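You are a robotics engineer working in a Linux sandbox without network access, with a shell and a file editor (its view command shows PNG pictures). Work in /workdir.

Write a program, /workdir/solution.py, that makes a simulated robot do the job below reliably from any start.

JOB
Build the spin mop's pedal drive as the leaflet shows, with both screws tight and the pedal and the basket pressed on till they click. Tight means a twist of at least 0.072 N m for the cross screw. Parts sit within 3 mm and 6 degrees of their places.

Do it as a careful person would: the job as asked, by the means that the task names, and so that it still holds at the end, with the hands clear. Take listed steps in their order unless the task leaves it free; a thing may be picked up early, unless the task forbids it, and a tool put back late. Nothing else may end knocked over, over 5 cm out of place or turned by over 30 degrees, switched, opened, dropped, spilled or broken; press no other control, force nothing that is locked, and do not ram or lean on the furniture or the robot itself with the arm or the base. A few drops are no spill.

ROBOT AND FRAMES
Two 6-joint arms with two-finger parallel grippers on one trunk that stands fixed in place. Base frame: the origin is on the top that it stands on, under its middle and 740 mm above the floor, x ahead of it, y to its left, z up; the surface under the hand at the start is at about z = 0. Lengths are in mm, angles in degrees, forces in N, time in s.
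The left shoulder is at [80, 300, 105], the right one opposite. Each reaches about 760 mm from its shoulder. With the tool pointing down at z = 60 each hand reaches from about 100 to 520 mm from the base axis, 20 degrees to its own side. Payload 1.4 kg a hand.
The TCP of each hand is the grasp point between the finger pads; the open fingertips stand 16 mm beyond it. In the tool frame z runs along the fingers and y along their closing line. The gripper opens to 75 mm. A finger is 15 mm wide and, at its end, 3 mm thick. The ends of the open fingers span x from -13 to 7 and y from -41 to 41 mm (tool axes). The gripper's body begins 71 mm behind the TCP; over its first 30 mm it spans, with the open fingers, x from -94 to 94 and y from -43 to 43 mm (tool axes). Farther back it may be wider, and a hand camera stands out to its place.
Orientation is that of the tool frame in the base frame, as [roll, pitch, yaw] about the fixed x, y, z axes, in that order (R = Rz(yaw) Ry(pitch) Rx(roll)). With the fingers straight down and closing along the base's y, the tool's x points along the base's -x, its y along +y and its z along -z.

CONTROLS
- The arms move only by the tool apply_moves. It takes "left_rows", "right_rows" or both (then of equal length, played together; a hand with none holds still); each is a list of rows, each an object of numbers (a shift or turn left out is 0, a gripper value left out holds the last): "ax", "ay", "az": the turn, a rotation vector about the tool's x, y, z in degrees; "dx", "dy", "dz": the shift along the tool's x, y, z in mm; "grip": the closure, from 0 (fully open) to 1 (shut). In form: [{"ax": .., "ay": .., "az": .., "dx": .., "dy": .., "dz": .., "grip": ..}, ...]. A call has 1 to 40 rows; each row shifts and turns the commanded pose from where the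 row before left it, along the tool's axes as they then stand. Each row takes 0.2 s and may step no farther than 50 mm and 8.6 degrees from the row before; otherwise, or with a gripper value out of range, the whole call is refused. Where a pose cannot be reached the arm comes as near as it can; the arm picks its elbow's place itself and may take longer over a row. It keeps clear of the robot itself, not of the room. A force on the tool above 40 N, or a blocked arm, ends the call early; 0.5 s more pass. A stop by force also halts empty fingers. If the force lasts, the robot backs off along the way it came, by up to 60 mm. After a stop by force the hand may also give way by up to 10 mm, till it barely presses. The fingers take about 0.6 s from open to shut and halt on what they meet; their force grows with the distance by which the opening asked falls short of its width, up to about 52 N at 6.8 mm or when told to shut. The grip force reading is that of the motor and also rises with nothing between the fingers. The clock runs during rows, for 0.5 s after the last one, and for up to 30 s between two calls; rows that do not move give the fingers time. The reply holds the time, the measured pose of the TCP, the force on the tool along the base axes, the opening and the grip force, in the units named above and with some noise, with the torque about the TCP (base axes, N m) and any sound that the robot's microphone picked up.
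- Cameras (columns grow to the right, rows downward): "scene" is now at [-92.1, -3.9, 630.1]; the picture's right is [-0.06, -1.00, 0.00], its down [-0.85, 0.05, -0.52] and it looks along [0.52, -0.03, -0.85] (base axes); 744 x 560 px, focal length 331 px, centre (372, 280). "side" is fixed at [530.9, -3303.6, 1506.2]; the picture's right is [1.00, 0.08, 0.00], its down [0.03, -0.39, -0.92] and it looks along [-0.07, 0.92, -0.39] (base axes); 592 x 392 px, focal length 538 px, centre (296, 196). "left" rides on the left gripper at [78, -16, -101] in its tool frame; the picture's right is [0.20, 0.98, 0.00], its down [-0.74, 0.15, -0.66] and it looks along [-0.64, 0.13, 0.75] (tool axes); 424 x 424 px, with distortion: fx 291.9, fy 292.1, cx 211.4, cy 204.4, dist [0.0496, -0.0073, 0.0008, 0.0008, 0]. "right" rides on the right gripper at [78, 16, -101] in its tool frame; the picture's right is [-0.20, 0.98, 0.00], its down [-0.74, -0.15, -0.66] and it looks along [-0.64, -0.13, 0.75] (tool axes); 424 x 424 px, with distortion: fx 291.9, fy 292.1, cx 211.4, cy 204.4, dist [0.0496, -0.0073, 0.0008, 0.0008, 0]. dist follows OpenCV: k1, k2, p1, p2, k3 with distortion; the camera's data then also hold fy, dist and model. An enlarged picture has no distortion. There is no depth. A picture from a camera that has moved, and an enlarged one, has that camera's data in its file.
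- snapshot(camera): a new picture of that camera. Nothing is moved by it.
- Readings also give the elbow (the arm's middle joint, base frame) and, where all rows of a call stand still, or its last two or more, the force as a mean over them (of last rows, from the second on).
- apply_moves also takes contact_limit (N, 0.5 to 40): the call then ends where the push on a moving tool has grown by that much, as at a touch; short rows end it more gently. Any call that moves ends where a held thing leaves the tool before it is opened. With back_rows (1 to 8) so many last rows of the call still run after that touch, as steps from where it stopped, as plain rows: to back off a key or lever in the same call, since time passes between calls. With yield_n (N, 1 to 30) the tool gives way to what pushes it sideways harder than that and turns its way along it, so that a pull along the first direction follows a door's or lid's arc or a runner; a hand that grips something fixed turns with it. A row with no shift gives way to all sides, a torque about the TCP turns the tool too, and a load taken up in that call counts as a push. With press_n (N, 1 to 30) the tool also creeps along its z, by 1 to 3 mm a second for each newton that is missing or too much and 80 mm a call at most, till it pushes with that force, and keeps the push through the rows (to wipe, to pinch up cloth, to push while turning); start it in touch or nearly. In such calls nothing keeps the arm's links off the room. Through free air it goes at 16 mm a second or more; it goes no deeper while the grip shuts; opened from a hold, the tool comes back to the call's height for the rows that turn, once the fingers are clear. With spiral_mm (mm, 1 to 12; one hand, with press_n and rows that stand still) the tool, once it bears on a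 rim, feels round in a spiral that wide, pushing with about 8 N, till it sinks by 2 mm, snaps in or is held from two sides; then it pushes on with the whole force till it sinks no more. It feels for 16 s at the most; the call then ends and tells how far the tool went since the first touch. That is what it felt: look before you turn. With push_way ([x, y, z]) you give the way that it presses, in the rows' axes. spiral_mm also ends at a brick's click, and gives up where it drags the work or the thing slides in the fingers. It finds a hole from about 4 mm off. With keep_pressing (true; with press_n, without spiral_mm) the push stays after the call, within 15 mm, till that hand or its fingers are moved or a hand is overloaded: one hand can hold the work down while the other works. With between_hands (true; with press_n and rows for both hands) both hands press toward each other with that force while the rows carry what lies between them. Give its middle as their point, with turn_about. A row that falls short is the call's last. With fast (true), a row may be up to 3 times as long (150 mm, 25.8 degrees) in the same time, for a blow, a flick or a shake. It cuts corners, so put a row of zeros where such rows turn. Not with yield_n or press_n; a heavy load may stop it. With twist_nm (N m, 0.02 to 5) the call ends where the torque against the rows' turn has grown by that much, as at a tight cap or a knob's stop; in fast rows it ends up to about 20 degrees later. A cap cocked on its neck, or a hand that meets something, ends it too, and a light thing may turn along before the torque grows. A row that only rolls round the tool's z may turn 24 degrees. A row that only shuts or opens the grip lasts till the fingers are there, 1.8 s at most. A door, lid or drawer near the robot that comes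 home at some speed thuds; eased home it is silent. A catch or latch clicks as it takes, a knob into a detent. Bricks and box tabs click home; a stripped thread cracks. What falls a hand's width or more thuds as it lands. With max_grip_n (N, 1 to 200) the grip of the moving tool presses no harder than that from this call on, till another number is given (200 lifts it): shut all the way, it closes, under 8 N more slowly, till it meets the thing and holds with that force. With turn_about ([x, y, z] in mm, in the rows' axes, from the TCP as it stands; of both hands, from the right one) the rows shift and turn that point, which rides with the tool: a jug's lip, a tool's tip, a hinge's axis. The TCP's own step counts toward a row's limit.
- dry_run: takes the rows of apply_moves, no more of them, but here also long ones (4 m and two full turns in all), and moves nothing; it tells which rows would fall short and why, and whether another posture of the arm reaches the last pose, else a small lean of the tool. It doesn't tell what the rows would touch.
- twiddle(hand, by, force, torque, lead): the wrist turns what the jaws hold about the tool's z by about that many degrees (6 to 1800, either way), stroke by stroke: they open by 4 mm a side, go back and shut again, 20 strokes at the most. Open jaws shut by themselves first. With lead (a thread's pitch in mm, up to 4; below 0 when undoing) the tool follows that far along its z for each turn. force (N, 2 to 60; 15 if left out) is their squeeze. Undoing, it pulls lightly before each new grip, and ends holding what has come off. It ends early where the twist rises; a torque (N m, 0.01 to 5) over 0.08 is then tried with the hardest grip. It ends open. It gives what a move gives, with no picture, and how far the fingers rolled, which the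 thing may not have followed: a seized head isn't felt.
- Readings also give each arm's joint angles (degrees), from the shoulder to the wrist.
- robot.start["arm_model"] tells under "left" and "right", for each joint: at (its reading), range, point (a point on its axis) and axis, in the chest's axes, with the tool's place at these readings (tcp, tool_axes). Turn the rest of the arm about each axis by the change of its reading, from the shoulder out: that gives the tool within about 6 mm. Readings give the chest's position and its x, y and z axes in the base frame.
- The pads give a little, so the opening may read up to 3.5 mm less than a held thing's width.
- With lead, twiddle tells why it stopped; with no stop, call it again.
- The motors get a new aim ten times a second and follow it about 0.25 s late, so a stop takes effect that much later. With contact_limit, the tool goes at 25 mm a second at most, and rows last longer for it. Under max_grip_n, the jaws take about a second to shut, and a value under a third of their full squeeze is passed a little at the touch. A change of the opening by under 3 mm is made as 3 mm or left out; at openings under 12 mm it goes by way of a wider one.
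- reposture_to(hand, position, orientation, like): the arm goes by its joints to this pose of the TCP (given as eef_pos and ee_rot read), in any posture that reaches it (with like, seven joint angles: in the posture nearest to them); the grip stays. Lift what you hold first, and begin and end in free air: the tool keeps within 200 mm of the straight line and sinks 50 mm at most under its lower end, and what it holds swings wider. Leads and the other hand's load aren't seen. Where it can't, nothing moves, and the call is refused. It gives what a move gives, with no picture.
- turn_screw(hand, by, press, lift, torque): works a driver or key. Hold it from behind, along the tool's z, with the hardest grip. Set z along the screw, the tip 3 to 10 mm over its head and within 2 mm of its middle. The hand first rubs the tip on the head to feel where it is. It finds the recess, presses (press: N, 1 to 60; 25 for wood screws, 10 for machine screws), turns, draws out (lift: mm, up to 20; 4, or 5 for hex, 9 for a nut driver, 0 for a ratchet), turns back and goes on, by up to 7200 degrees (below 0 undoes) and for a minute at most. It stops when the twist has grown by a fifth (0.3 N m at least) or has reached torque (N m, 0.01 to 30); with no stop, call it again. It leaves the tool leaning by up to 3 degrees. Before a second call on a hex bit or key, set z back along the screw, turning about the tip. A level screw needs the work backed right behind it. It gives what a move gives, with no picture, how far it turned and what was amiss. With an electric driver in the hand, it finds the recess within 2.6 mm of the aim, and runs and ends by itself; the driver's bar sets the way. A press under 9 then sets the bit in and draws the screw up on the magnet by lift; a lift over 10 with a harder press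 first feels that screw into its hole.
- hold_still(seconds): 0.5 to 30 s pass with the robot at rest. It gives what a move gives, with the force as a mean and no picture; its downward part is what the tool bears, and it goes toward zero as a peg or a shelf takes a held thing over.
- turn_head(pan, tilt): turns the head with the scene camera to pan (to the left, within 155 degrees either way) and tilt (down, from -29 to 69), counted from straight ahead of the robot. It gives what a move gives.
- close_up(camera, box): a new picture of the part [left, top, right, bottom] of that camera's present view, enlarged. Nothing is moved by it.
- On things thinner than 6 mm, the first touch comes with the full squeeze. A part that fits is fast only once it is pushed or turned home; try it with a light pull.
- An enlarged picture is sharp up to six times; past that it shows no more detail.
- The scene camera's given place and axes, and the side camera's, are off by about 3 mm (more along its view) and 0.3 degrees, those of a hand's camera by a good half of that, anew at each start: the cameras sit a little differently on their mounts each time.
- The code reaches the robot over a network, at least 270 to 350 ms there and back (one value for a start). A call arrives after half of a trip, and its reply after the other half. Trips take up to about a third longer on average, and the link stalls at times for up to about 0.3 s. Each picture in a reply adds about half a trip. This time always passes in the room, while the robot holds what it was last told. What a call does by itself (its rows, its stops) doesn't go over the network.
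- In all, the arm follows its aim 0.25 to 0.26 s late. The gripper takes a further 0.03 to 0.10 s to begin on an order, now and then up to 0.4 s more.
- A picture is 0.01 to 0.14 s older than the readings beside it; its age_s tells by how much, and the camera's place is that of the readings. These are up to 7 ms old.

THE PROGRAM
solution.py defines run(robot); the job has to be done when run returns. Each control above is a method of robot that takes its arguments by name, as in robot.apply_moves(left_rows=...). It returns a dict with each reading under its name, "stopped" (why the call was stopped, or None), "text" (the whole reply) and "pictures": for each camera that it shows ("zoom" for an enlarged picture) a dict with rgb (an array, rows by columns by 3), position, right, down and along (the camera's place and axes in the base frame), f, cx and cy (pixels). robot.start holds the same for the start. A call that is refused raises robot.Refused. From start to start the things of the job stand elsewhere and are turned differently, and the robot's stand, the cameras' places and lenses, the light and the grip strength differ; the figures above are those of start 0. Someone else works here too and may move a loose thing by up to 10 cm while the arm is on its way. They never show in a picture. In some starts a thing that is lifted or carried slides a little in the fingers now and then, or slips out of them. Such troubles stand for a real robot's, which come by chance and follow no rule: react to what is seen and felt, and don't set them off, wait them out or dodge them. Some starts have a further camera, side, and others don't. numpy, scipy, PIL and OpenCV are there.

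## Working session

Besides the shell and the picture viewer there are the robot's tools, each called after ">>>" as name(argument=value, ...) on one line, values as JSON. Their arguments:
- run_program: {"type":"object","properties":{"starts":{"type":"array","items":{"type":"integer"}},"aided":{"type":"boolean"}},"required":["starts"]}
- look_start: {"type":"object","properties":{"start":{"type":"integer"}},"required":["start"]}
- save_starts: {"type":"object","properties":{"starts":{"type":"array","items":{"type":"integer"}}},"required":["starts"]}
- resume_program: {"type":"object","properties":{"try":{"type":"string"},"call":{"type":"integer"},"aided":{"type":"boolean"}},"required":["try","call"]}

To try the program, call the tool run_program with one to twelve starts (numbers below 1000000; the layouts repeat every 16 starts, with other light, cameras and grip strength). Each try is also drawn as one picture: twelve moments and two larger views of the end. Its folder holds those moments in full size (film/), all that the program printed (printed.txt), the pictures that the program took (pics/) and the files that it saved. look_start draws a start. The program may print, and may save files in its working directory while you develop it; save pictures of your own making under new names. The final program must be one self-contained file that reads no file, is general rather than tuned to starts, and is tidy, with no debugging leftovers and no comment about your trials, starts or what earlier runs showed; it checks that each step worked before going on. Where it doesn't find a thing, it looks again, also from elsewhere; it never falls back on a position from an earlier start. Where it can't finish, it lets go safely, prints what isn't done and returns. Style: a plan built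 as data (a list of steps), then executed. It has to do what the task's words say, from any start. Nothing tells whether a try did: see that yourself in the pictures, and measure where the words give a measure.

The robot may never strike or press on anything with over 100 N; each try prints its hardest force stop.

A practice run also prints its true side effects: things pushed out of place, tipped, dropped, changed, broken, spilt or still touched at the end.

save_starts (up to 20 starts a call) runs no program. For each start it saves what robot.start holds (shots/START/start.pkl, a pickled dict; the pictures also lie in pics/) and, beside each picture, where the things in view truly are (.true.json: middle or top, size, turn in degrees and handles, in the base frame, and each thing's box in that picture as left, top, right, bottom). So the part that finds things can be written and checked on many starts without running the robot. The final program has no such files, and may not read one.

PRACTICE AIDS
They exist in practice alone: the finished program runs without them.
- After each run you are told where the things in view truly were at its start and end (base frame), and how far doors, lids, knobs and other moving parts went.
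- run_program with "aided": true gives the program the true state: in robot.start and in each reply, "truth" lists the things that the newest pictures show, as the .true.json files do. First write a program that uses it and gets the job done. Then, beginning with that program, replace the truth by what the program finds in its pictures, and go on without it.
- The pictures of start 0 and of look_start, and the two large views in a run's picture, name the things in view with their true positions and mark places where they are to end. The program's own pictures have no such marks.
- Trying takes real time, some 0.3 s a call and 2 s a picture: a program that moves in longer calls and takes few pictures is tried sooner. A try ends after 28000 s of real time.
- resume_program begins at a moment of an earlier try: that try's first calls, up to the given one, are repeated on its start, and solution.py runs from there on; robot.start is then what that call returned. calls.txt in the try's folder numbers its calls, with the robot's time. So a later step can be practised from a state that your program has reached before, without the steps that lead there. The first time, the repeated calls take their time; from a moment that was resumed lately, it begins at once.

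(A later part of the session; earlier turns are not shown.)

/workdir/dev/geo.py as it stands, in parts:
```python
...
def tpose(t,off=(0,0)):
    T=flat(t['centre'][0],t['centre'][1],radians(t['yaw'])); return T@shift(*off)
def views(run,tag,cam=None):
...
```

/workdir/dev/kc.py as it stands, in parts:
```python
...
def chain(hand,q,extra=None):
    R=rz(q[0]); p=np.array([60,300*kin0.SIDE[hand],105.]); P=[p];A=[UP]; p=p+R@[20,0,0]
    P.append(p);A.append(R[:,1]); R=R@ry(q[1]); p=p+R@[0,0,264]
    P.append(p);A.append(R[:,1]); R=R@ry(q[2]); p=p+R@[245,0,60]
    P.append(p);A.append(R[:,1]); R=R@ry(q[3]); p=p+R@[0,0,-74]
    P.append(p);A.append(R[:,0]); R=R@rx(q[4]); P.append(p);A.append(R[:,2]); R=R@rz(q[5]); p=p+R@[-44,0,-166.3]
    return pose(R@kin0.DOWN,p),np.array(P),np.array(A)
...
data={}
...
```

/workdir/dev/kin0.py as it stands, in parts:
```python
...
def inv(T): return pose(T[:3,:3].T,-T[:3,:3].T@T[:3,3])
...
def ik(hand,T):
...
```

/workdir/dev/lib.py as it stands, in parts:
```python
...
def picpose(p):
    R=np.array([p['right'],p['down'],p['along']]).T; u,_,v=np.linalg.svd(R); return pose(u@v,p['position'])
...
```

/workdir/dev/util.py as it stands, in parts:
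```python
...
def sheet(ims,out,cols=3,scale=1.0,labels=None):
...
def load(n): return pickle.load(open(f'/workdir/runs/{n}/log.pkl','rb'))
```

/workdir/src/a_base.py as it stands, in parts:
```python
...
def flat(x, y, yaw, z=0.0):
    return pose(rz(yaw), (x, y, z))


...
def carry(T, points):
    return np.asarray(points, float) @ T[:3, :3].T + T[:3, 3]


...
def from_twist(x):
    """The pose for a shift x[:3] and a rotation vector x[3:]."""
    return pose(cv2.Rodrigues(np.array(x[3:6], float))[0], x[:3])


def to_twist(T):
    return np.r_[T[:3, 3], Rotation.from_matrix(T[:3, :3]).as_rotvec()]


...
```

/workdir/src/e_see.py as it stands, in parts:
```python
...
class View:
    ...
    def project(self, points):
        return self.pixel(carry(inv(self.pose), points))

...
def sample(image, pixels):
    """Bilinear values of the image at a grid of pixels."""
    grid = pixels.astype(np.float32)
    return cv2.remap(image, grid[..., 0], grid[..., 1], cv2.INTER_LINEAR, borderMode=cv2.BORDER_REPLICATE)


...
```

```bash
cd /workdir && cat dev/lib.py dev/util.py dev/geo.py dev/ba.py dev/kin0.py
```

```text
import glob,pickle,time,sys
sys.path.insert(0,'/workdir/dev')
for _f in sorted(glob.glob('/workdir/src/[a-y]_*.py')): exec(compile(open(_f).read(),_f,'exec'))
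from util import sheet, load
np.set_printoptions(precision=2,suppress=True,linewidth=170)
def picpose(p):
    R=np.array([p['right'],p['down'],p['along']]).T; u,_,v=np.linalg.svd(R); return pose(u@v,p['position'])
def overlay(view,items,others=(),scale=2):
    im=cv2.resize(view.raw,None,fx=scale,fy=scale,interpolation=cv2.INTER_CUBIC)
    for shape,T in items:
        e=Edges(view,shape,T,others,2500)
        if not len(e.points): continue
        at,_=e.drawn(inv(view.pose)@T)
        for a,o in zip(((at+.5)*scale-.5).round().astype(int),e.outline):
            cv2.circle(im,tuple(map(int,a)),1 if scale>1.5 else 0,(255,0,255) if o else (255,255,0),-1)
    return im
import pickle, numpy as np, cv2
from PIL import Image
def sheet(ims,out,cols=3,scale=1.0,labels=None):
    ims=[np.ascontiguousarray(i) for i in ims]
    if scale!=1: ims=[cv2.resize(i,None,fx=scale,fy=scale,interpolation=cv2.INTER_AREA if scale<1 else cv2.INTER_CUBIC) for i in ims]
    h=max(i.shape[0] for i in ims); w=max(i.shape[1] for i in ims); rows=(len(ims)+cols-1)//cols
    W=np.zeros((rows*h,cols*w,3),np.uint8)
    for k,i in enumerate(ims):
        i=i.copy()
        if labels: cv2.putText(i,str(labels[k]),(4,14),0,.5,(255,255,0),1)
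        W[(k//cols)*h:(k//cols)*h+i.shape[0],(k%cols)*w:(k%cols)*w+i.shape[1]]=i
    Image.fromarray(W).save('/workdir/pics/'+out)
def load(n): return pickle.load(open(f'/workdir/runs/{n}/log.pkl','rb'))
from lib import *
def housing(P):
    L,W,h,t,fl=P['L'],P['W'],P['h'],P['t'],P['fl']
    s=[box(-L,L,-W,W,0,fl),box(-L,L,W-t,W,fl,h),box(L-t,L,-W,W-t,fl,h),box(-L,-L+t,-W,W-t,fl,h),
       box(-L+t,P['c0'],-W,-W+t,fl,h),box(P['c3'],L-t,-W,-W+t,fl,h),
       box(P['c0'],P['c3'],P['end'],-W,0,fl),box(P['c0'],P['c1'],P['end'],W-t,fl,P['hr']),box(P['c2'],P['c3'],P['end'],P['r2'],fl,P['hr']),
       box(P['c1'],P['c2'],P['end'],P['end1'],fl,P['he']),box(P['r0'],P['r1'],P['r1y'],W-t,fl,P['hr'])]
    holes=[]
    for y in (P['py1'],P['py2']):
        s.append(cone(P['px'],y,P['pr'],P['pr'],fl,P['ph'])); holes+=hole(P['px'],y,P['ph'],P['phr'])
    for k in '123':
        s.append(cone(P['x'+k],P['y'],P['r'],P['r'],fl,P['z'+k]-P['ch'])); s.append(cone(P['x'+k],P['y'],P['r'],P['rt'],P['z'+k]-P['ch'],P['z'+k]))
    return Shape(s,'teal',1.5,holes)
housing.P=dict(L=86,W=47,h=10,t=2.5,fl=4,c0=-61.8,c1=-59.3,c2=-40.5,c3=-38,end=-105,end1=-102.5,he=10,hr=10,r2=-22,r0=-45.3,r1=-42.8,r1y=17,px=-74,py1=33.5,py2=-33.5,pr=5.5,ph=36,phr=2.5,x1=-31.2,x2=16.8,x3=60,y=0,r=3,rt=1.5,ch=2,z1=32,z2=32,z3=27)
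def cover(P):
    s=[box(-P['L'],P['L'],-P['W'],P['W'],0,P['h']),box(P['h0'],P['h1'],P['hy']-P['hw'],P['hy']+P['hw'],P['h'],P['hh']),cone(P['bx'],P['by'],P['br'],P['br'],P['h'],P['bh'],40)]
    holes=hole(P['bx'],P['by'],P['bh'],P['bi'],32)+hole(P['px'],P['py1'],P['h'],P['pr'])+hole(P['px'],P['py2'],P['h'],P['pr'])
    return Shape(s,'teal',1.5,holes)
cover.P=dict(L=86,W=47,h=28,h0=-18,h1=18,hy=0,hw=6,hh=38,bx=60,by=0,br=14,bh=38,bi=7,px=-74,py1=33.5,py2=-33.5,pr=2.8)
def tpose(t,off=(0,0)):
    T=flat(t['centre'][0],t['centre'][1],radians(t['yaw'])); return T@shift(*off)
def views(run,tag,cam=None):
    L=load(run); out=[]
    for i,l in enumerate(L):
        if l['tag'] in(tag,tag+' zoom') and (cam is None or l['cam']==cam):
            if l['cam']=='scene': w=View(L[0]['pic'],np.eye(4)).white
            elif 'zoom' in l['tag']: w=View(L[i-1]['pic'],np.eye(4)).white
            else: w=None
            v=View(l['pic'],picpose(l['pic']),w); v.l=l; v.i=i; v.run=run; out.append(v)
    return out,L[0]['truth']
def fingers(v):
    if v.l['cam']=='scene': return []
    h=v.l['cam']; r=v.l['read']; T=pose(Rotation.from_euler('xyz',r[h+'_ee_rot'],degrees=True).as_matrix(),r[h+'_eef_pos'])
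    return [(FING,T)]
FING=Shape([Solid(rect(-60,12,35,62),rect(-8,5,35,43),-70,18),Solid(rect(-60,12,-62,-35),rect(-8,5,-43,-35),-70,18),box(-94,-10,-70,70,-110,-68)],None,5)
if __name__=='__main__':
    H=housing(housing.P); C=cover(cover.P); ims=[]; res={}
    for run in ['007_start0','007_start3','007_start9']:
      for tag,S,off in [('gear housing',H,(0,29)),('gear cover',C,(0,0))]:
        V,tr=views(run,tag); T0=tpose(tr[tag],off)
        for v in V:
            t=time.time(); o=fingers(v); best=None
            c=sorted([outline_match(v,S,T0@flat(0,0,radians(a)),30,o) for a in (-6,-3,0,3,6)],key=lambda x:-x[0])
            f=fit([v],S,c[0][1],[10,10,10,4,4,4],6,o)
            f=fit([v],S,f.pose,[10,10,10,4,4,4],2,o)
            res[run,v.i]=inv(v.pose)@f.pose
            if run=='007_start3':
                x=to_twist(inv(T0)@f.pose); print(v.i,v.l['cam'],round(c[0][0],2),round(f.agreement,2),f.count,x[:3],degrees(x[3:]),round(time.time()-t,2))
                if v.i in (1,7,14,20,36,37): ims.append(overlay(v,[(S,f.pose)],o,1 if v.l['cam']=='scene' else 1.3))
    sheet(ims,'a.png',3); pickle.dump(res,open('poses.pkl','wb'))
from geo import *
def alledges(S,holes): 
    E=[e for s in S.solids for e in s.edges]+list(holes)
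    return np.array([e[0] for e in E]),np.array([e[1] for e in E])
_S=Shape
import geo, lib
class Sh(_S):
    lazy=False
    def __init__(s,solids,colour,spacing,holes=(),**k):
        s.holes_=holes
        if Sh.lazy: s.solids=solids
        else: _S.__init__(s,solids,colour,spacing,holes,**k)
geo.Shape=Sh; Shape=Sh
def bundle(build,P,items,free,rounds=4,reach=(4,3,2.5,2.5,2.5,2.5),spread=[10,10,10,4,4,4],prior=2.0):
    """items: [view, T, others]"""
    P=dict(P)
    for it in range(rounds):
        S=build(P); A,B=alledges(S,S.holes_)
        eid=np.zeros(len(S.points),int); fr=np.zeros(len(S.points)); D=B-A; L2=(D*D).sum(1)
        for i,p in enumerate(S.points):
            t=np.clip(((p-A)*D).sum(1)/L2,0,1); d=norm(A+D*t[:,None]-p,axis=1)+1-np.abs(unit(D)@S.tangents[i]); eid[i]=d.argmin(); fr[i]=t[eid[i]]
        Sh.lazy=True; dP=[]
        for k in free:
            Q=dict(P); Q[k]+=.01; S2=build(Q); A2,B2=alledges(S2,S2.holes_)
            dP.append((A2[eid]+(B2-A2)[eid]*fr[:,None]-S.points)/.01)
        Sh.lazy=False; dP=np.array(dP)
        n=len(free); H=np.eye(n)/prior**2; g=np.zeros(n); tot=[]
        for x in items:
            v,T,o=x; f=fit([v],S,T,spread,1.5,o); x[1]=T=f.pose
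            if f.agreement<.45: continue
            e=Edges(v,S,T,o,1500); loc=inv(v.pose)@T
            px=reach[it]; found,normal,w=e.search(loc,px)
            p=carry(loc,e.points); miss=((found-v.pixel(p))*normal).sum(1)
            pull=np.c_[normal,-(normal*p[:,:2]).sum(1)/p[:,2]]*(v.f/p[:,2:])@loc[:3,:3]
            J=np.c_[pull,np.cross(e.points,pull)]; K=np.einsum('knj,nj->nk',dP[:,e.index],pull)
            w=w*np.clip(1-(miss/(1.2*px))**2,0,1)**2*4
            Hp=(J.T*w)@J+np.diag(1/np.r_[spread[:3],radians(spread[3:])]**2); X=(J.T*w)@K
            H+=(K.T*w)@K-X.T@np.linalg.solve(Hp,X); g+=K.T@(w*miss)-X.T@np.linalg.solve(Hp,J.T@(w*miss)); tot.append(f.agreement)
        d=np.linalg.solve(H,g); sd=np.sqrt(np.diag(np.linalg.inv(H)))
        for k,x in zip(free,d): P[k]+=x*1.2
    print('views',len(tot),'agree',np.mean(tot).round(2),' '.join(f'{k}={P[k]:.2f}'+(f'(±{s:.1f})' if s>.1 else '') for k,s in zip(free,sd)))
    return P
RUNS=['007_start0','007_start3','007_start9']
if __name__=='__main__':
    res=pickle.load(open('poses.pkl','rb'))
    cover.P.update(h0=-24,h1=14)
    for tag,b in [('gear housing',housing),('gear cover',cover)]:
        items=[[v,v.pose@res[run,v.i],fingers(v)] for run in RUNS for v in views(run,tag)[0]]
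        P=bundle(b,b.P,items,[k for k in b.P if k not in('L',)],6)
        S=b(P)
        for v,T,o in items:
            f=fit([v],S,T,[10,10,10,4,4,4],2,o); res[v.run,v.i]=inv(v.pose)@f.pose
    pickle.dump(res,open('poses2.pkl','wb'))
import numpy as np, pickle, time
from scipy.spatial.transform import Rotation as Rot
from numpy import sin, cos, radians, degrees, pi
def rx(a): return np.array([[1,0,0],[0,cos(a),-sin(a)],[0,sin(a),cos(a)]])
def ry(a): return np.array([[cos(a),0,sin(a)],[0,1,0],[-sin(a),0,cos(a)]])
def rz(a): return np.array([[cos(a),-sin(a),0],[sin(a),cos(a),0],[0,0,1]])
def pose(R=None,p=(0,0,0)):
    T=np.eye(4)
    if R is not None: T[:3,:3]=R
    T[:3,3]=p; return T
def inv(T): return pose(T[:3,:3].T,-T[:3,:3].T@T[:3,3])
SIDE={'left':1,'right':-1}
DOWN=np.diag([-1.,1,-1])
# joints: base yaw (ccw), shoulder, elbow-90, wrist pitch-90, wrist side, roll about up
def fk(hand,q):
    R=rz(q[0]); p=np.array([60,300*SIDE[hand],105.])+R@[20,0,0]
    R=R@ry(q[1]); p=p+R@[0,0,264]
    R=R@ry(q[2]); p=p+R@[245,0,60]
    R=R@ry(q[3]); p=p+R@[0,0,-74]
    R=R@rx(q[4])@rz(q[5]); p=p+R@[-44,0,-166.3]
    return pose(R@DOWN,p)
def from_reading(hand,a):
    s=SIDE[hand]
    return radians([-s*a[0],a[1],a[3]-90,a[4]-90,s*(a[5]-90),s*a[6]])
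LO=radians([-148,-88,-88,-178,-88,-118]); HI=radians([148,118,85,-2,88,118])
def ik(hand,T):
    R=T[:3,:3]@DOWN
    w=T[:3,3]-R@[-44,0,-166.3]-[60,300*SIDE[hand],105.]
    q0=np.arctan2(w[1],w[0]); M=rz(-q0)@R
    q4=-np.arcsin(M[1,2]); pitch=np.arctan2(M[0,2],M[2,2]); q5=np.arctan2(M[1,0],M[1,1])
    x=np.hypot(w[0],w[1])-20+74*sin(pitch); z=w[2]+74*cos(pitch)
    L=np.hypot(245,60); d=np.hypot(x,z)
    c=(264**2+d*d-L*L)/(2*264*d)
    if abs(c)>1: return None
    q1=np.arctan2(x,z)-np.arccos(c)
    q2=np.arctan2(x-264*sin(q1),z-264*cos(q1))-np.arctan2(245,60)-q1
    q2=(q2+pi)%(2*pi)-pi
    return np.array([q0,q1,q2,pitch-q1-q2,q4,q5])
def reachable(q): return q is not None and (q>=LO).all() and (q<=HI).all()
def read_pose(r,hand): return pose(Rot.from_euler('xyz',r[hand+'_ee_rot'],degrees=True).as_matrix(),r[hand+'_eef_pos'])
def row(A,B):
    D=inv(A)@B; a=Rot.from_matrix(D[:3,:3]).as_rotvec(degrees=True)
    return dict(zip(['ax','ay','az','dx','dy','dz'],map(float,[*a,*D[:3,3]])))
def tool(p,yaw=0,tilt=0,side=0): return pose(rz(radians(yaw))@ry(-radians(tilt))@rx(radians(side))@DOWN,p)
def joint_rows(hand,qa,qb,step=35,turn=6):
    n=1
    while True:
        Ts=[fk(hand,qa+(qb-qa)*k/n) for k in range(n+1)]
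        rows=[row(a,b) for a,b in zip(Ts,Ts[1:])]
        if all(np.linalg.norm([r['dx'],r['dy'],r['dz']])<step and np.linalg.norm([r['ax'],r['ay'],r['az']])<turn for r in rows): return rows
        n+=1
```

```bash
cd /workdir && cat dev/e2.py dev/kc.py; ls start0/pics; ls runs/007_start0
```

```text
def run(robot):
    log=[]
    try: run2(robot,log)
    finally: pickle.dump(log,open('log.pkl','wb'))
def run2(robot,log):
    rng=np.random.default_rng(int(robot.start['pictures']['scene']['f']*10))
    truth={t['name']:t for t in robot.start['truth']}
    cmd={}; last={}
    def keep(r): return {k:v for k,v in r.items() if k not in('pictures','truth','text')}
    for h in SIDE:
        T=tool([330,300*SIDE[h],170],0,15)
        r=robot.reposture_to(hand=h,position=T[:3,3].tolist(),orientation=Rot.from_matrix(T[:3,:3]).as_euler('xyz',degrees=True).tolist())
        cmd[h]=ik(h,T)
    def go(h,q):
        rows=joint_rows(h,cmd[h],q)
        for i in range(0,len(rows),38):
            r=robot.apply_moves(**{h+'_rows':rows[i:i+38]+[{}]})
            if r['stopped']: print(r['stopped'])
        cmd[h]=q; last.update(keep(r))
    def proj(p,X):
        d=np.array(X)-p['position']; z=d@p['along']
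        return np.array([p['cx']+p['f']*(d@p['right'])/z,p['cy']+p['f']*(d@p['down'])/z]),p['f']/z
    def shot(cam,box,tag):
        W,H=(744,560) if cam=='scene' else (424,424)
        box=np.array(box,float); box[[0,2]]+=max(0,-box[0])-max(0,box[2]-W); box[[1,3]]+=max(0,-box[1])-max(0,box[3]-H); box=np.clip(box,0,[W,H,W,H])
        p=robot.close_up(camera=cam,box=[float(b) for b in box])['pictures']['zoom']
        log.append(dict(tag=tag,cam=cam,pic=p,read=dict(last),cmd=dict(cmd),box=box))
    park={h:radians([25*SIDE[h],-25,45,-50,0,0]) for h in SIDE}
    for h in SIDE: go(h,park[h])
    sc=robot.snapshot(camera='scene'); truth.update({t['name']:t for t in sc['truth']}); sc=sc['pictures']['scene']
    log.append(dict(tag='all',cam='scene',pic=sc,read=dict(last),truth=truth))
    for n,t in truth.items():
        if n=='leaflet': continue
        u,s=proj(sc,t['centre']); w=max(62,s*np.linalg.norm(t['size'])*.65)
        shot('scene',[u[0]-w,u[1]-w*.753,u[0]+w,u[1]+w*.753],n)
    plan=[('right','gear housing',22),('left','gear cover',14),('left','gear housing',6)]+[(None,n,3) for n in ['toothed bar','return spring','yellow gear','red spindle','white gear','spin basket','pedal','cross screw']]
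    for h,n,k in plan:
        if n not in truth: continue
        c=np.array(truth[n]['centre']); h=h or ('left' if c[1]>0 else 'right')
        o='left' if h=='right' else 'right'
        if np.abs(cmd[o]-park[o]).max()>.01: go(o,park[o])
        done=0
        for _ in range(3000):
            R=rz(rng.uniform(-pi,pi))@ry(rng.uniform(0,radians(40 if k>3 else 65)))@rz(rng.uniform(-pi,pi))@DOWN
            d=rng.uniform(100,160) if k>3 else rng.uniform(70,110)
            T=pose(R,c-R@[78-.36*(d+101),0,d]); q=ik(h,T)
            if not reachable(q) or (q-LO).min()<.03 or (HI-q).min()<.03 or abs(q[0])>1.7: continue
            ok=True
            for s in np.linspace(0.1,1,10):
                X=fk(h,cmd[h]+(q-cmd[h])*s)
                P=np.array([[0,0,16],[-94,-50,-71],[-94,50,-71],[110,-40,-80],[110,40,-80],[-44,0,-240]])@X[:3,:3].T+X[:3,3]
                if P[:,2].min()<(80 if k>3 else 74) or P[:,0].max()>495 or P[:,0].min()<90: ok=False
            if not ok: continue
            go(h,q)
            shot(h,[0,0,424,424],n)
            if k<=3:
                u,s=proj(log[-1]['pic'],c); w=max(36,s*np.linalg.norm(truth[n]['size'])*.5+25)
                shot(h,[u[0]-w,u[1]-w,u[0]+w,u[1]+w],n+' zoom')
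            done+=1
            if done==k: break
    go(h,park[h])
    go('right',ik('right',tool([300,-30,150],90,20)))
    for a in [0,70,-70]:
        q=cmd['right'].copy(); q[5]=radians(a); go('right',q)
        u,s=proj(sc,fk('right',q)[:3,3]+[0,0,60]); w=110
        shot('scene',[u[0]-w,u[1]-w*.753,u[0]+w,u[1]+w*.753],'gripper')
    for g in [0.5,0.8,1]:
        last.update(keep(robot.apply_moves(right_rows=[{'grip':g},{},{}])))
        shot('right',[0,0,424,424],'fingers'); shot('right',[150,100,290,240],'fingers zoom')
    pickle.dump(log,open('log.pkl','wb'))
from geo import *
import kin0
from scipy.optimize import least_squares
res=pickle.load(open('poses2.pkl','rb'))
def chain(hand,q,extra=None):
    R=rz(q[0]); p=np.array([60,300*kin0.SIDE[hand],105.]); P=[p];A=[UP]; p=p+R@[20,0,0]
    P.append(p);A.append(R[:,1]); R=R@ry(q[1]); p=p+R@[0,0,264]
    P.append(p);A.append(R[:,1]); R=R@ry(q[2]); p=p+R@[245,0,60]
    P.append(p);A.append(R[:,1]); R=R@ry(q[3]); p=p+R@[0,0,-74]
    P.append(p);A.append(R[:,0]); R=R@rx(q[4]); P.append(p);A.append(R[:,2]); R=R@rz(q[5]); p=p+R@[-44,0,-166.3]
    return pose(R@kin0.DOWN,p),np.array(P),np.array(A)
def grav(hand,q):
    T,P,A=chain(hand,q)
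    m=[(1.47,(P[1]+P[2])/2,1),(0.98,(P[2]+P[3])/2,2),(0.47,(P[3]+P[4])/2,3),(0.4,P[4],4),(0.7,carry(T,[-40,0,-95]),5)]
    return np.array([sum(mm*9.81e-3*np.cross(c-P[j],-UP)@A[j] for mm,c,k in m if k>=j) for j in range(6)])
data={}
for run in ['007_start0','007_start3','007_start9']:
    for h in ['left','right']:
        D=[]; mounts=[]
        for k,tag in enumerate(['gear housing','gear cover']):
            V,tr=views(run,tag,h)
            for v in V:
                Tr=kin0.read_pose(v.l['read'],h); mounts.append(to_twist(inv(Tr)@v.pose))
                D.append([k,v,res[run,v.i],tpose(tr[tag],(0,29) if k==0 else (0,0))])
        M=from_twist(np.median(mounts,0))
        for d in D:
            q=kin0.ik(h,d[1].pose@inv(M)); d+= [q,grav(h,q),q-d[1].l['cmd'][h]]
        data[run,h]=(M,D)
        if run.endswith('0'): print(h,M.round(4))
def model(mode):
  for run in ['007_start0','007_start3','007_start9']:
    n=30
    def resid(x,full=False):
        out=[]
        for a,h in enumerate(['left','right']):
            M,D=data[run,h]; y=x[6+a*n:6+(a+1)*n]
            for k,v,loc,T0,q,g,lag in D:
                dq=y[:6]+y[6:12]*g*('sag' in mode)+y[18:24]*np.tanh(g/[1,.3,.3,.05,.05,.01])*('play' in mode)+y[24:30]*np.tanh(degrees(lag)/.15)*('lag' in mode)
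                C=chain(h,q+radians(dq))[0]@M@from_twist(np.r_[y[12:15],radians(y[15:18])])
                O=T0@flat(x[3*k],x[3*k+1],radians(x[3*k+2]))
                e=to_twist(inv(O)@C@loc); out.append(np.r_[e[:3]/.5,degrees(e[3:])/.15])
        out=np.array(out)
        if full: return out*[.5,.5,.5,.15,.15,.15]
        return np.r_[out.ravel(),x/np.r_[[.4,.4,.4]*2,([3]*6+[1,.3,.3,1,1,1]+[2,2,2,.2,.2,.2]+[1]*12)*2]]
    s=least_squares(resid,np.zeros(6+2*n),loss='soft_l1'); r=resid(s.x,True)
    print(mode,run,'res',1.48*np.median(np.abs(r),0))
    for a in range(2):
        y=s.x[6+a*n:6+(a+1)*n]; print('    off',y[:6],'sag',y[6:12],'mnt',y[12:18],*(['play',y[18:24]] if 'play' in mode else []),*(['lag',y[24:]] if 'lag' in mode else []))
if __name__=='__main__':
  for m in ['','sag','sag play lag']: model(m)
000_left.json
000_left.png
000_right.json
000_right.png
000_scene.json
000_scene.png
000_side.json
000_side.png
calls.txt
film
film.png
log.pkl
pics
printed.txt
solution.py
```

View /workdir/start0/pics/000_scene.png

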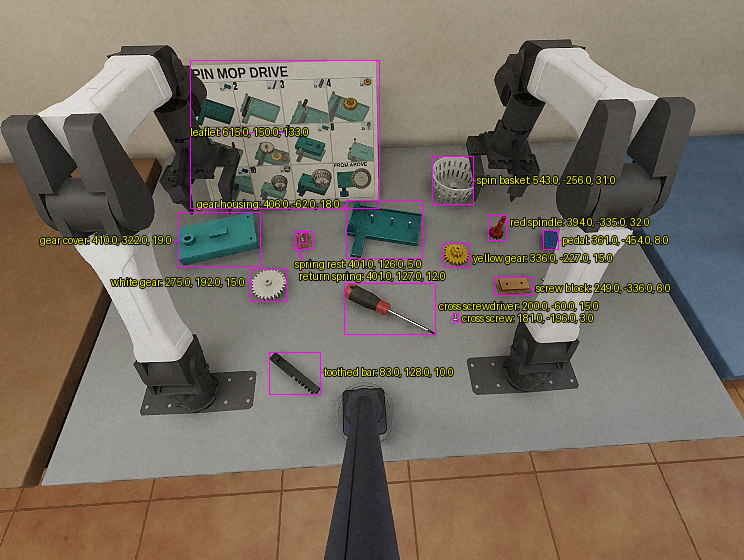

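```bash
cd /workdir && ls runs/002_start3/pics runs/003_start3/pics runs/004_start0/pics | head -80; cd dev; cat > s1.py <<'E'
from geo import *
ims=[];lab=[]
for tag in ['toothed bar','return spring','yellow gear','red spindle']:
    for run in ['007_start0','007_start3']:
        V,tr=views(run,tag)
        for v in V:
            if 'zoom' in v.l['tag']: ims.append(v.raw); lab.append(f'{run[4:]} {v.i}')
sheet(ims,'a.png',6,0.75,lab)
ims=[];lab=[]
for tag in ['white gear','spin basket','pedal','cross screw']:
    for run in ['007_start0','007_start3']:
        V,tr=views(run,tag)
        for v in V:
            if 'zoom' in v.l['tag']: ims.append(v.raw); lab.append(f'{run[4:]} {v.i}')
sheet(ims,'b.png',6,0.75,lab)
E
python3 s1.py
```

```text
runs/002_start3/pics:
000_left.json
000_left.png
000_right.json
000_right.png
000_scene.json
000_scene.png
000_side.json
000_side.png
001_zoom.json
001_zoom.png

runs/003_start3/pics:
000_left.json
000_left.png
000_right.json
000_right.png
000_scene.json
000_scene.png
000_side.json
000_side.png
001_zoom.json
001_zoom.png
002_zoom.json
002_zoom.png
003_zoom.json
003_zoom.png
004_zoom.json
004_zoom.png
005_zoom.json
005_zoom.png
006_zoom.json
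006_zoom.png
007_zoom.json
007_zoom.png
008_zoom.json
008_zoom.png
010_zoom.json
010_zoom.png
011_zoom.json
011_zoom.png
012_zoom.json
012_zoom.png
013_zoom.json
013_zoom.png
014_zoom.json
014_zoom.png
015_zoom.json
015_zoom.png
016_zoom.json
016_zoom.png
017_zoom.json
017_zoom.png

runs/004_start0/pics:
000_left.json
000_left.png
000_right.json
000_right.png
000_scene.json
000_scene.png
000_side.json
000_side.png
021_right.json
021_right.png
022_zoom.json
022_zoom.png
```

View /workdir/pics/a.png

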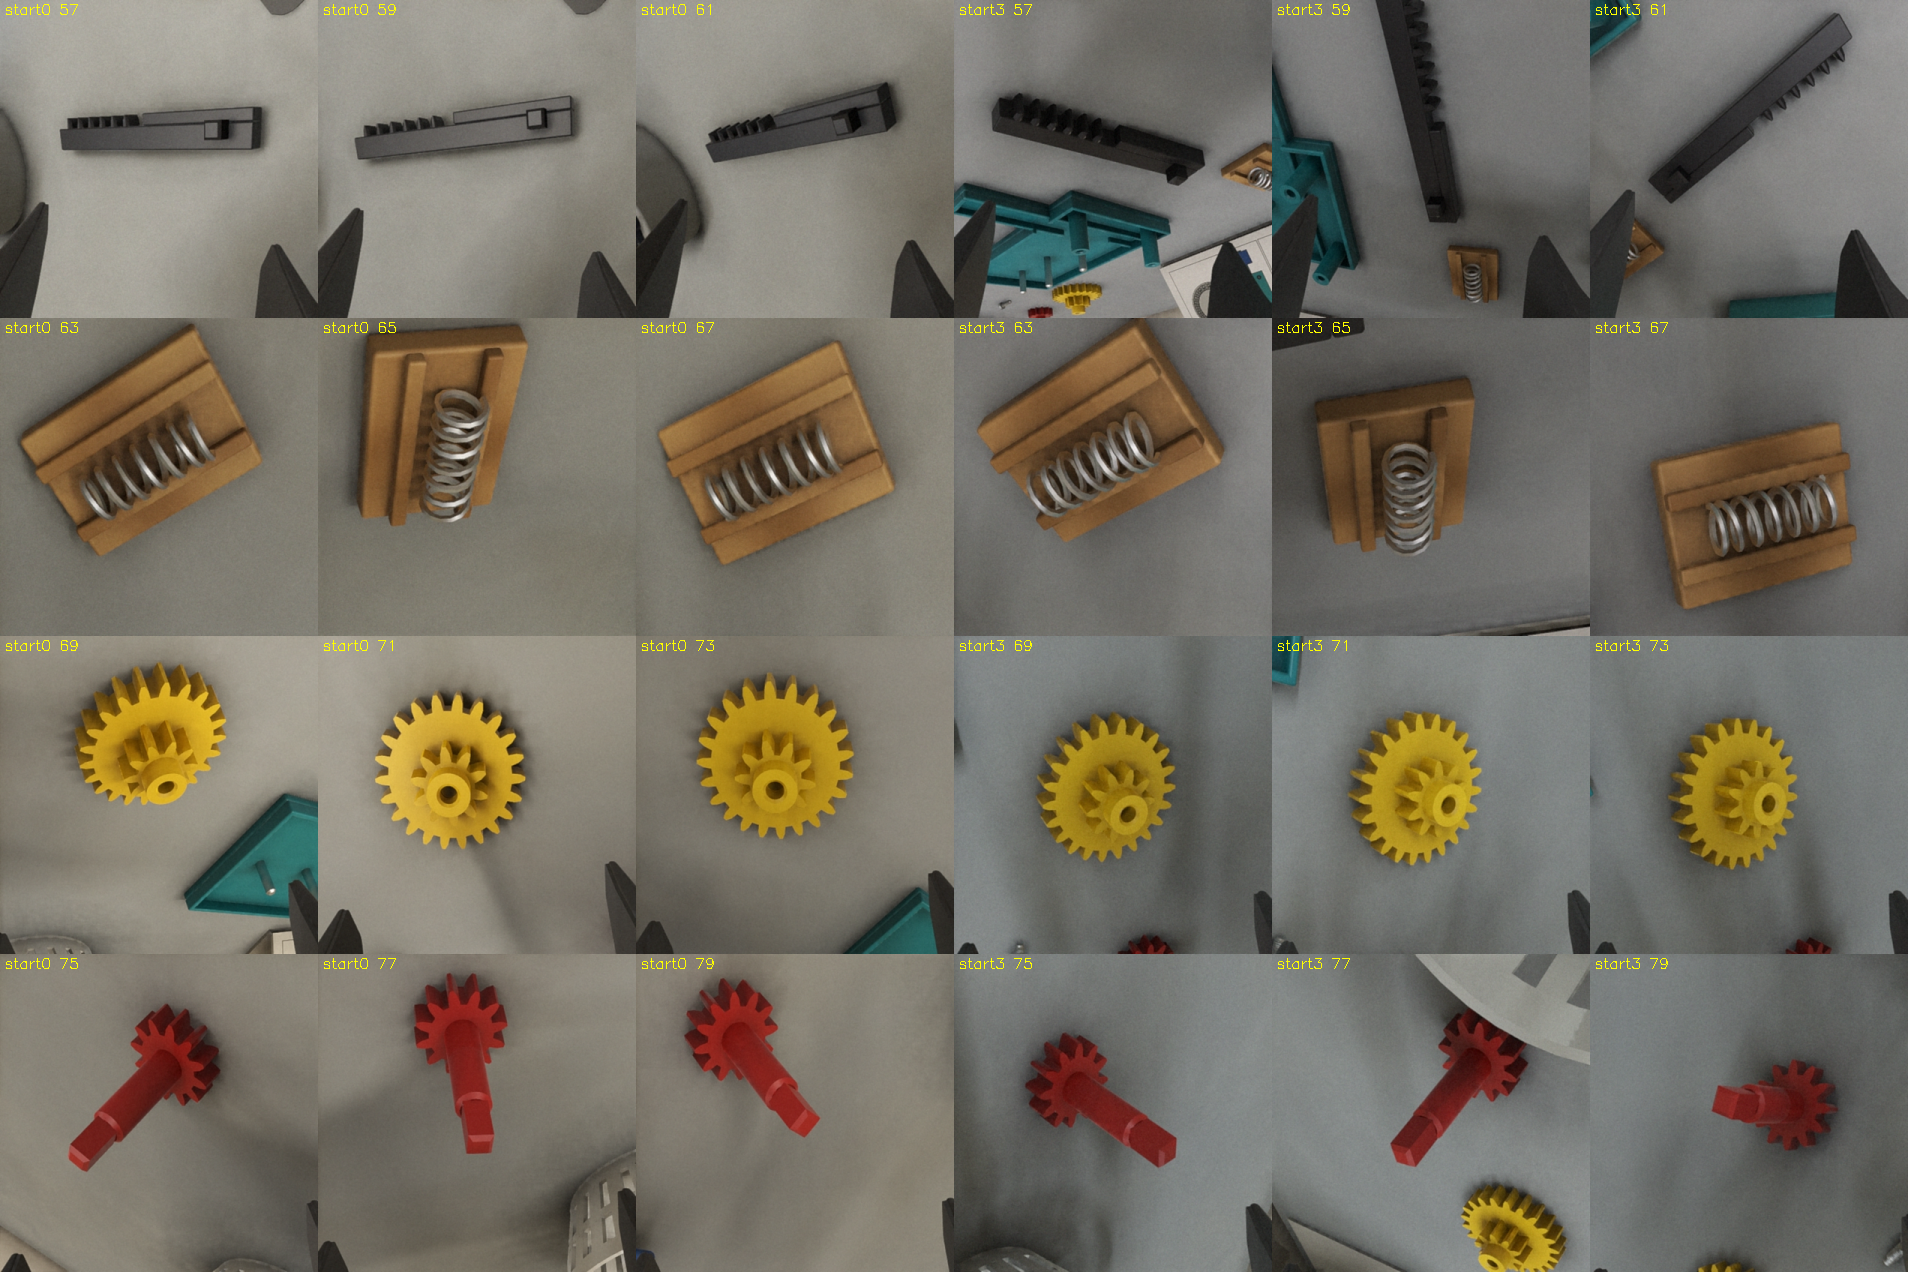

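View /workdir/pics/b.png

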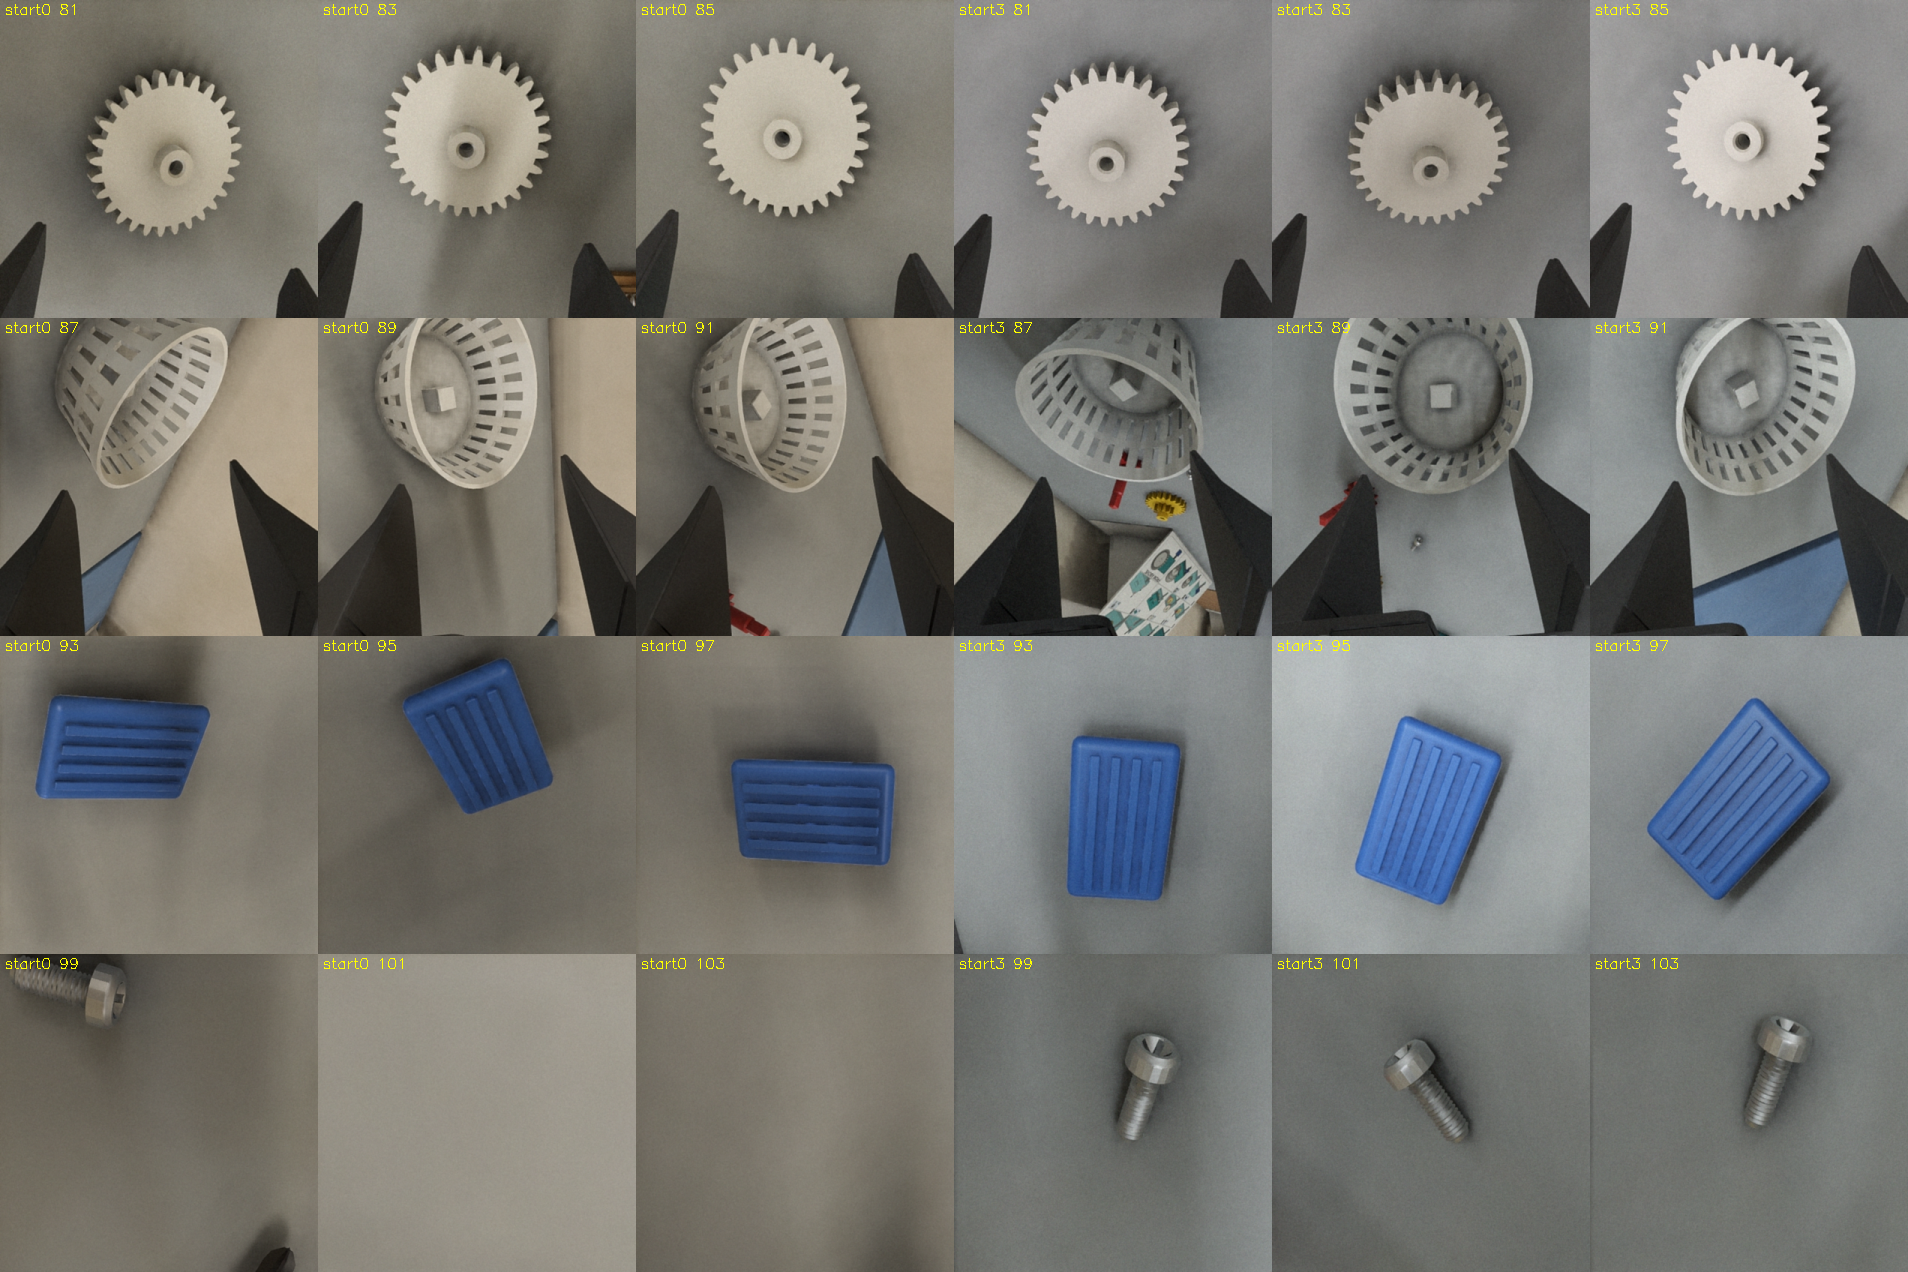

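```bash
cd /workdir/dev; cat > cal.py <<'E'
from kc import *
import os
def solve():
  out={}
  for run in ['007_start0','007_start3','007_start9']:
    n=18
    def cam(h,M,y,q,lag): return chain(h,q+radians(y[:6]+y[12:18]*np.tanh(degrees(lag)/.15)))[0]@M@from_twist(np.r_[y[6:9],radians(y[9:12])])
    def resid(x):
        o=[]
        for a,h in enumerate(['left','right']):
            M,D=data[run,h]; y=x[6+a*n:6+(a+1)*n]
            for k,v,loc,T0,q,g,lag in D:
                O=T0@flat(x[3*k],x[3*k+1],radians(x[3*k+2]))
                e=to_twist(inv(O)@cam(h,M,y,q,lag)@loc); o.append(np.r_[e[:3]/.5,degrees(e[3:])/.15])
        return np.r_[np.ravel(o),x/np.r_[[.4,.4,.4]*2,([3]*6+[2,2,2,.2,.2,.2]+[.2]*6)*2]]
    s=least_squares(resid,np.zeros(6+2*n),loss='soft_l1')
    L=load(run)
    for i,l in enumerate(L):
        h=l['cam']
        if h=='scene': continue
        a=['left','right'].index(h); M=data[run,h][0]; y=s.x[6+a*n:6+(a+1)*n]
        q=kin0.ik(h,picpose(l['pic'])@inv(M)); out[run,i]=cam(h,M,y,q,q-l['cmd'][h]); out[run,h]=(M,y)
    print(run,s.x[6:24],s.x[24:])
  pickle.dump(out,open('cal.pkl','wb'))
solve()
E
python3 cal.py; cat > s2.py <<'E'
from geo import *
cal=pickle.load(open('cal.pkl','rb'))
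def cviews(run,tag):
    V,tr=views(run,tag); V=[v for v in V if v.l['cam']!='scene']
    for v in V: v.pose=cal[run,v.i]
    return V,tr
def top(v,T,z,half,n=400):
    g=(np.arange(n)+.5)/n*2*half-half; X,Y=np.meshgrid(g,-g)
    P=carry(T,np.stack([X,Y,0*X+z],-1)); im=sample(v.raw,v.project(P)); return im
if __name__=='__main__':
    ims=[];lab=[]
    for tag,z,half in [('yellow gear',8,35),('yellow gear',20,20),('red spindle',14,20),('white gear',20,42)]:
        for run,k in [('007_start0',3),('007_start0',5),('007_start3',3),('007_start9',3)]:
            V,tr=cviews(run,tag); v=V[k]; ims.append(top(v,tpose(tr[tag]),z,half)); lab.append(f"{run[4:]} {tr[tag]['yaw']} {z}")
    sheet(ims,'a.png',4,1,lab); print(tr['yellow gear'],tr['pedal'])
E
python3 s2.py
```

```text
left [[   0.2    -0.74   -0.64   77.46]
 [   0.98    0.15    0.13  -15.16]
 [  -0.     -0.66    0.75 -101.84]
 [   0.      0.      0.      1.  ]]
right [[  -0.2    -0.74   -0.64   77.85]
 [   0.98   -0.15   -0.13   15.78]
 [  -0.     -0.66    0.75 -100.17]
 [   0.      0.      0.      1.  ]]
007_start0 [ 2.14  0.71 -0.55  1.8   1.06 -2.05 -1.41 -2.71 -1.3  -0.31 -0.01  0.04  0.13  0.05 -0.11 -0.02  0.    0.11] [ 1.68 -0.02  0.4  -4.64  0.4  -1.87  2.06  1.5  -2.77 -0.34  0.05  0.01  0.09 -0.04 -0.06 -0.05  0.04  0.08]
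007_start3 [ 0.98  0.71 -0.38  1.2  -0.36  1.99 -0.95  0.28 -1.79 -0.28  0.05  0.06  0.17  0.02 -0.09 -0.07 -0.02  0.05] [ 0.56 -0.38  0.84 -1.99 -0.11  3.42 -0.38  0.79 -4.58 -0.12 -0.03 -0.03  0.07  0.01  0.03  0.    0.01  0.07]
007_start9 [ 0.57 -0.28  1.18 -1.59 -0.66  4.77 -1.91  0.1  -1.04 -0.15  0.03  0.05  0.14 -0.02  0.02  0.08 -0.01  0.04] [ 0.16 -0.22  0.55 -1.55 -0.81  0.9   2.08  2.71 -1.55 -0.11 -0.12 -0.18  0.11  0.02  0.02  0.05  0.    0.05]
{'name': 'yellow gear', 'centre': [435.0, -287.0, 15.0], 'size': [60.0, 59.0, 29.0], 'yaw': 35.0, 'tilt': 0, 'foot_top_z': [0.0, 29.0]} {'name': 'pedal', 'centre': [569.0, -187.0, 8.0], 'size': [50.0, 32.0, 16.0], 'yaw': -51.0, 'tilt': 0, 'foot_top_z': [0.0, 16.0]}
```

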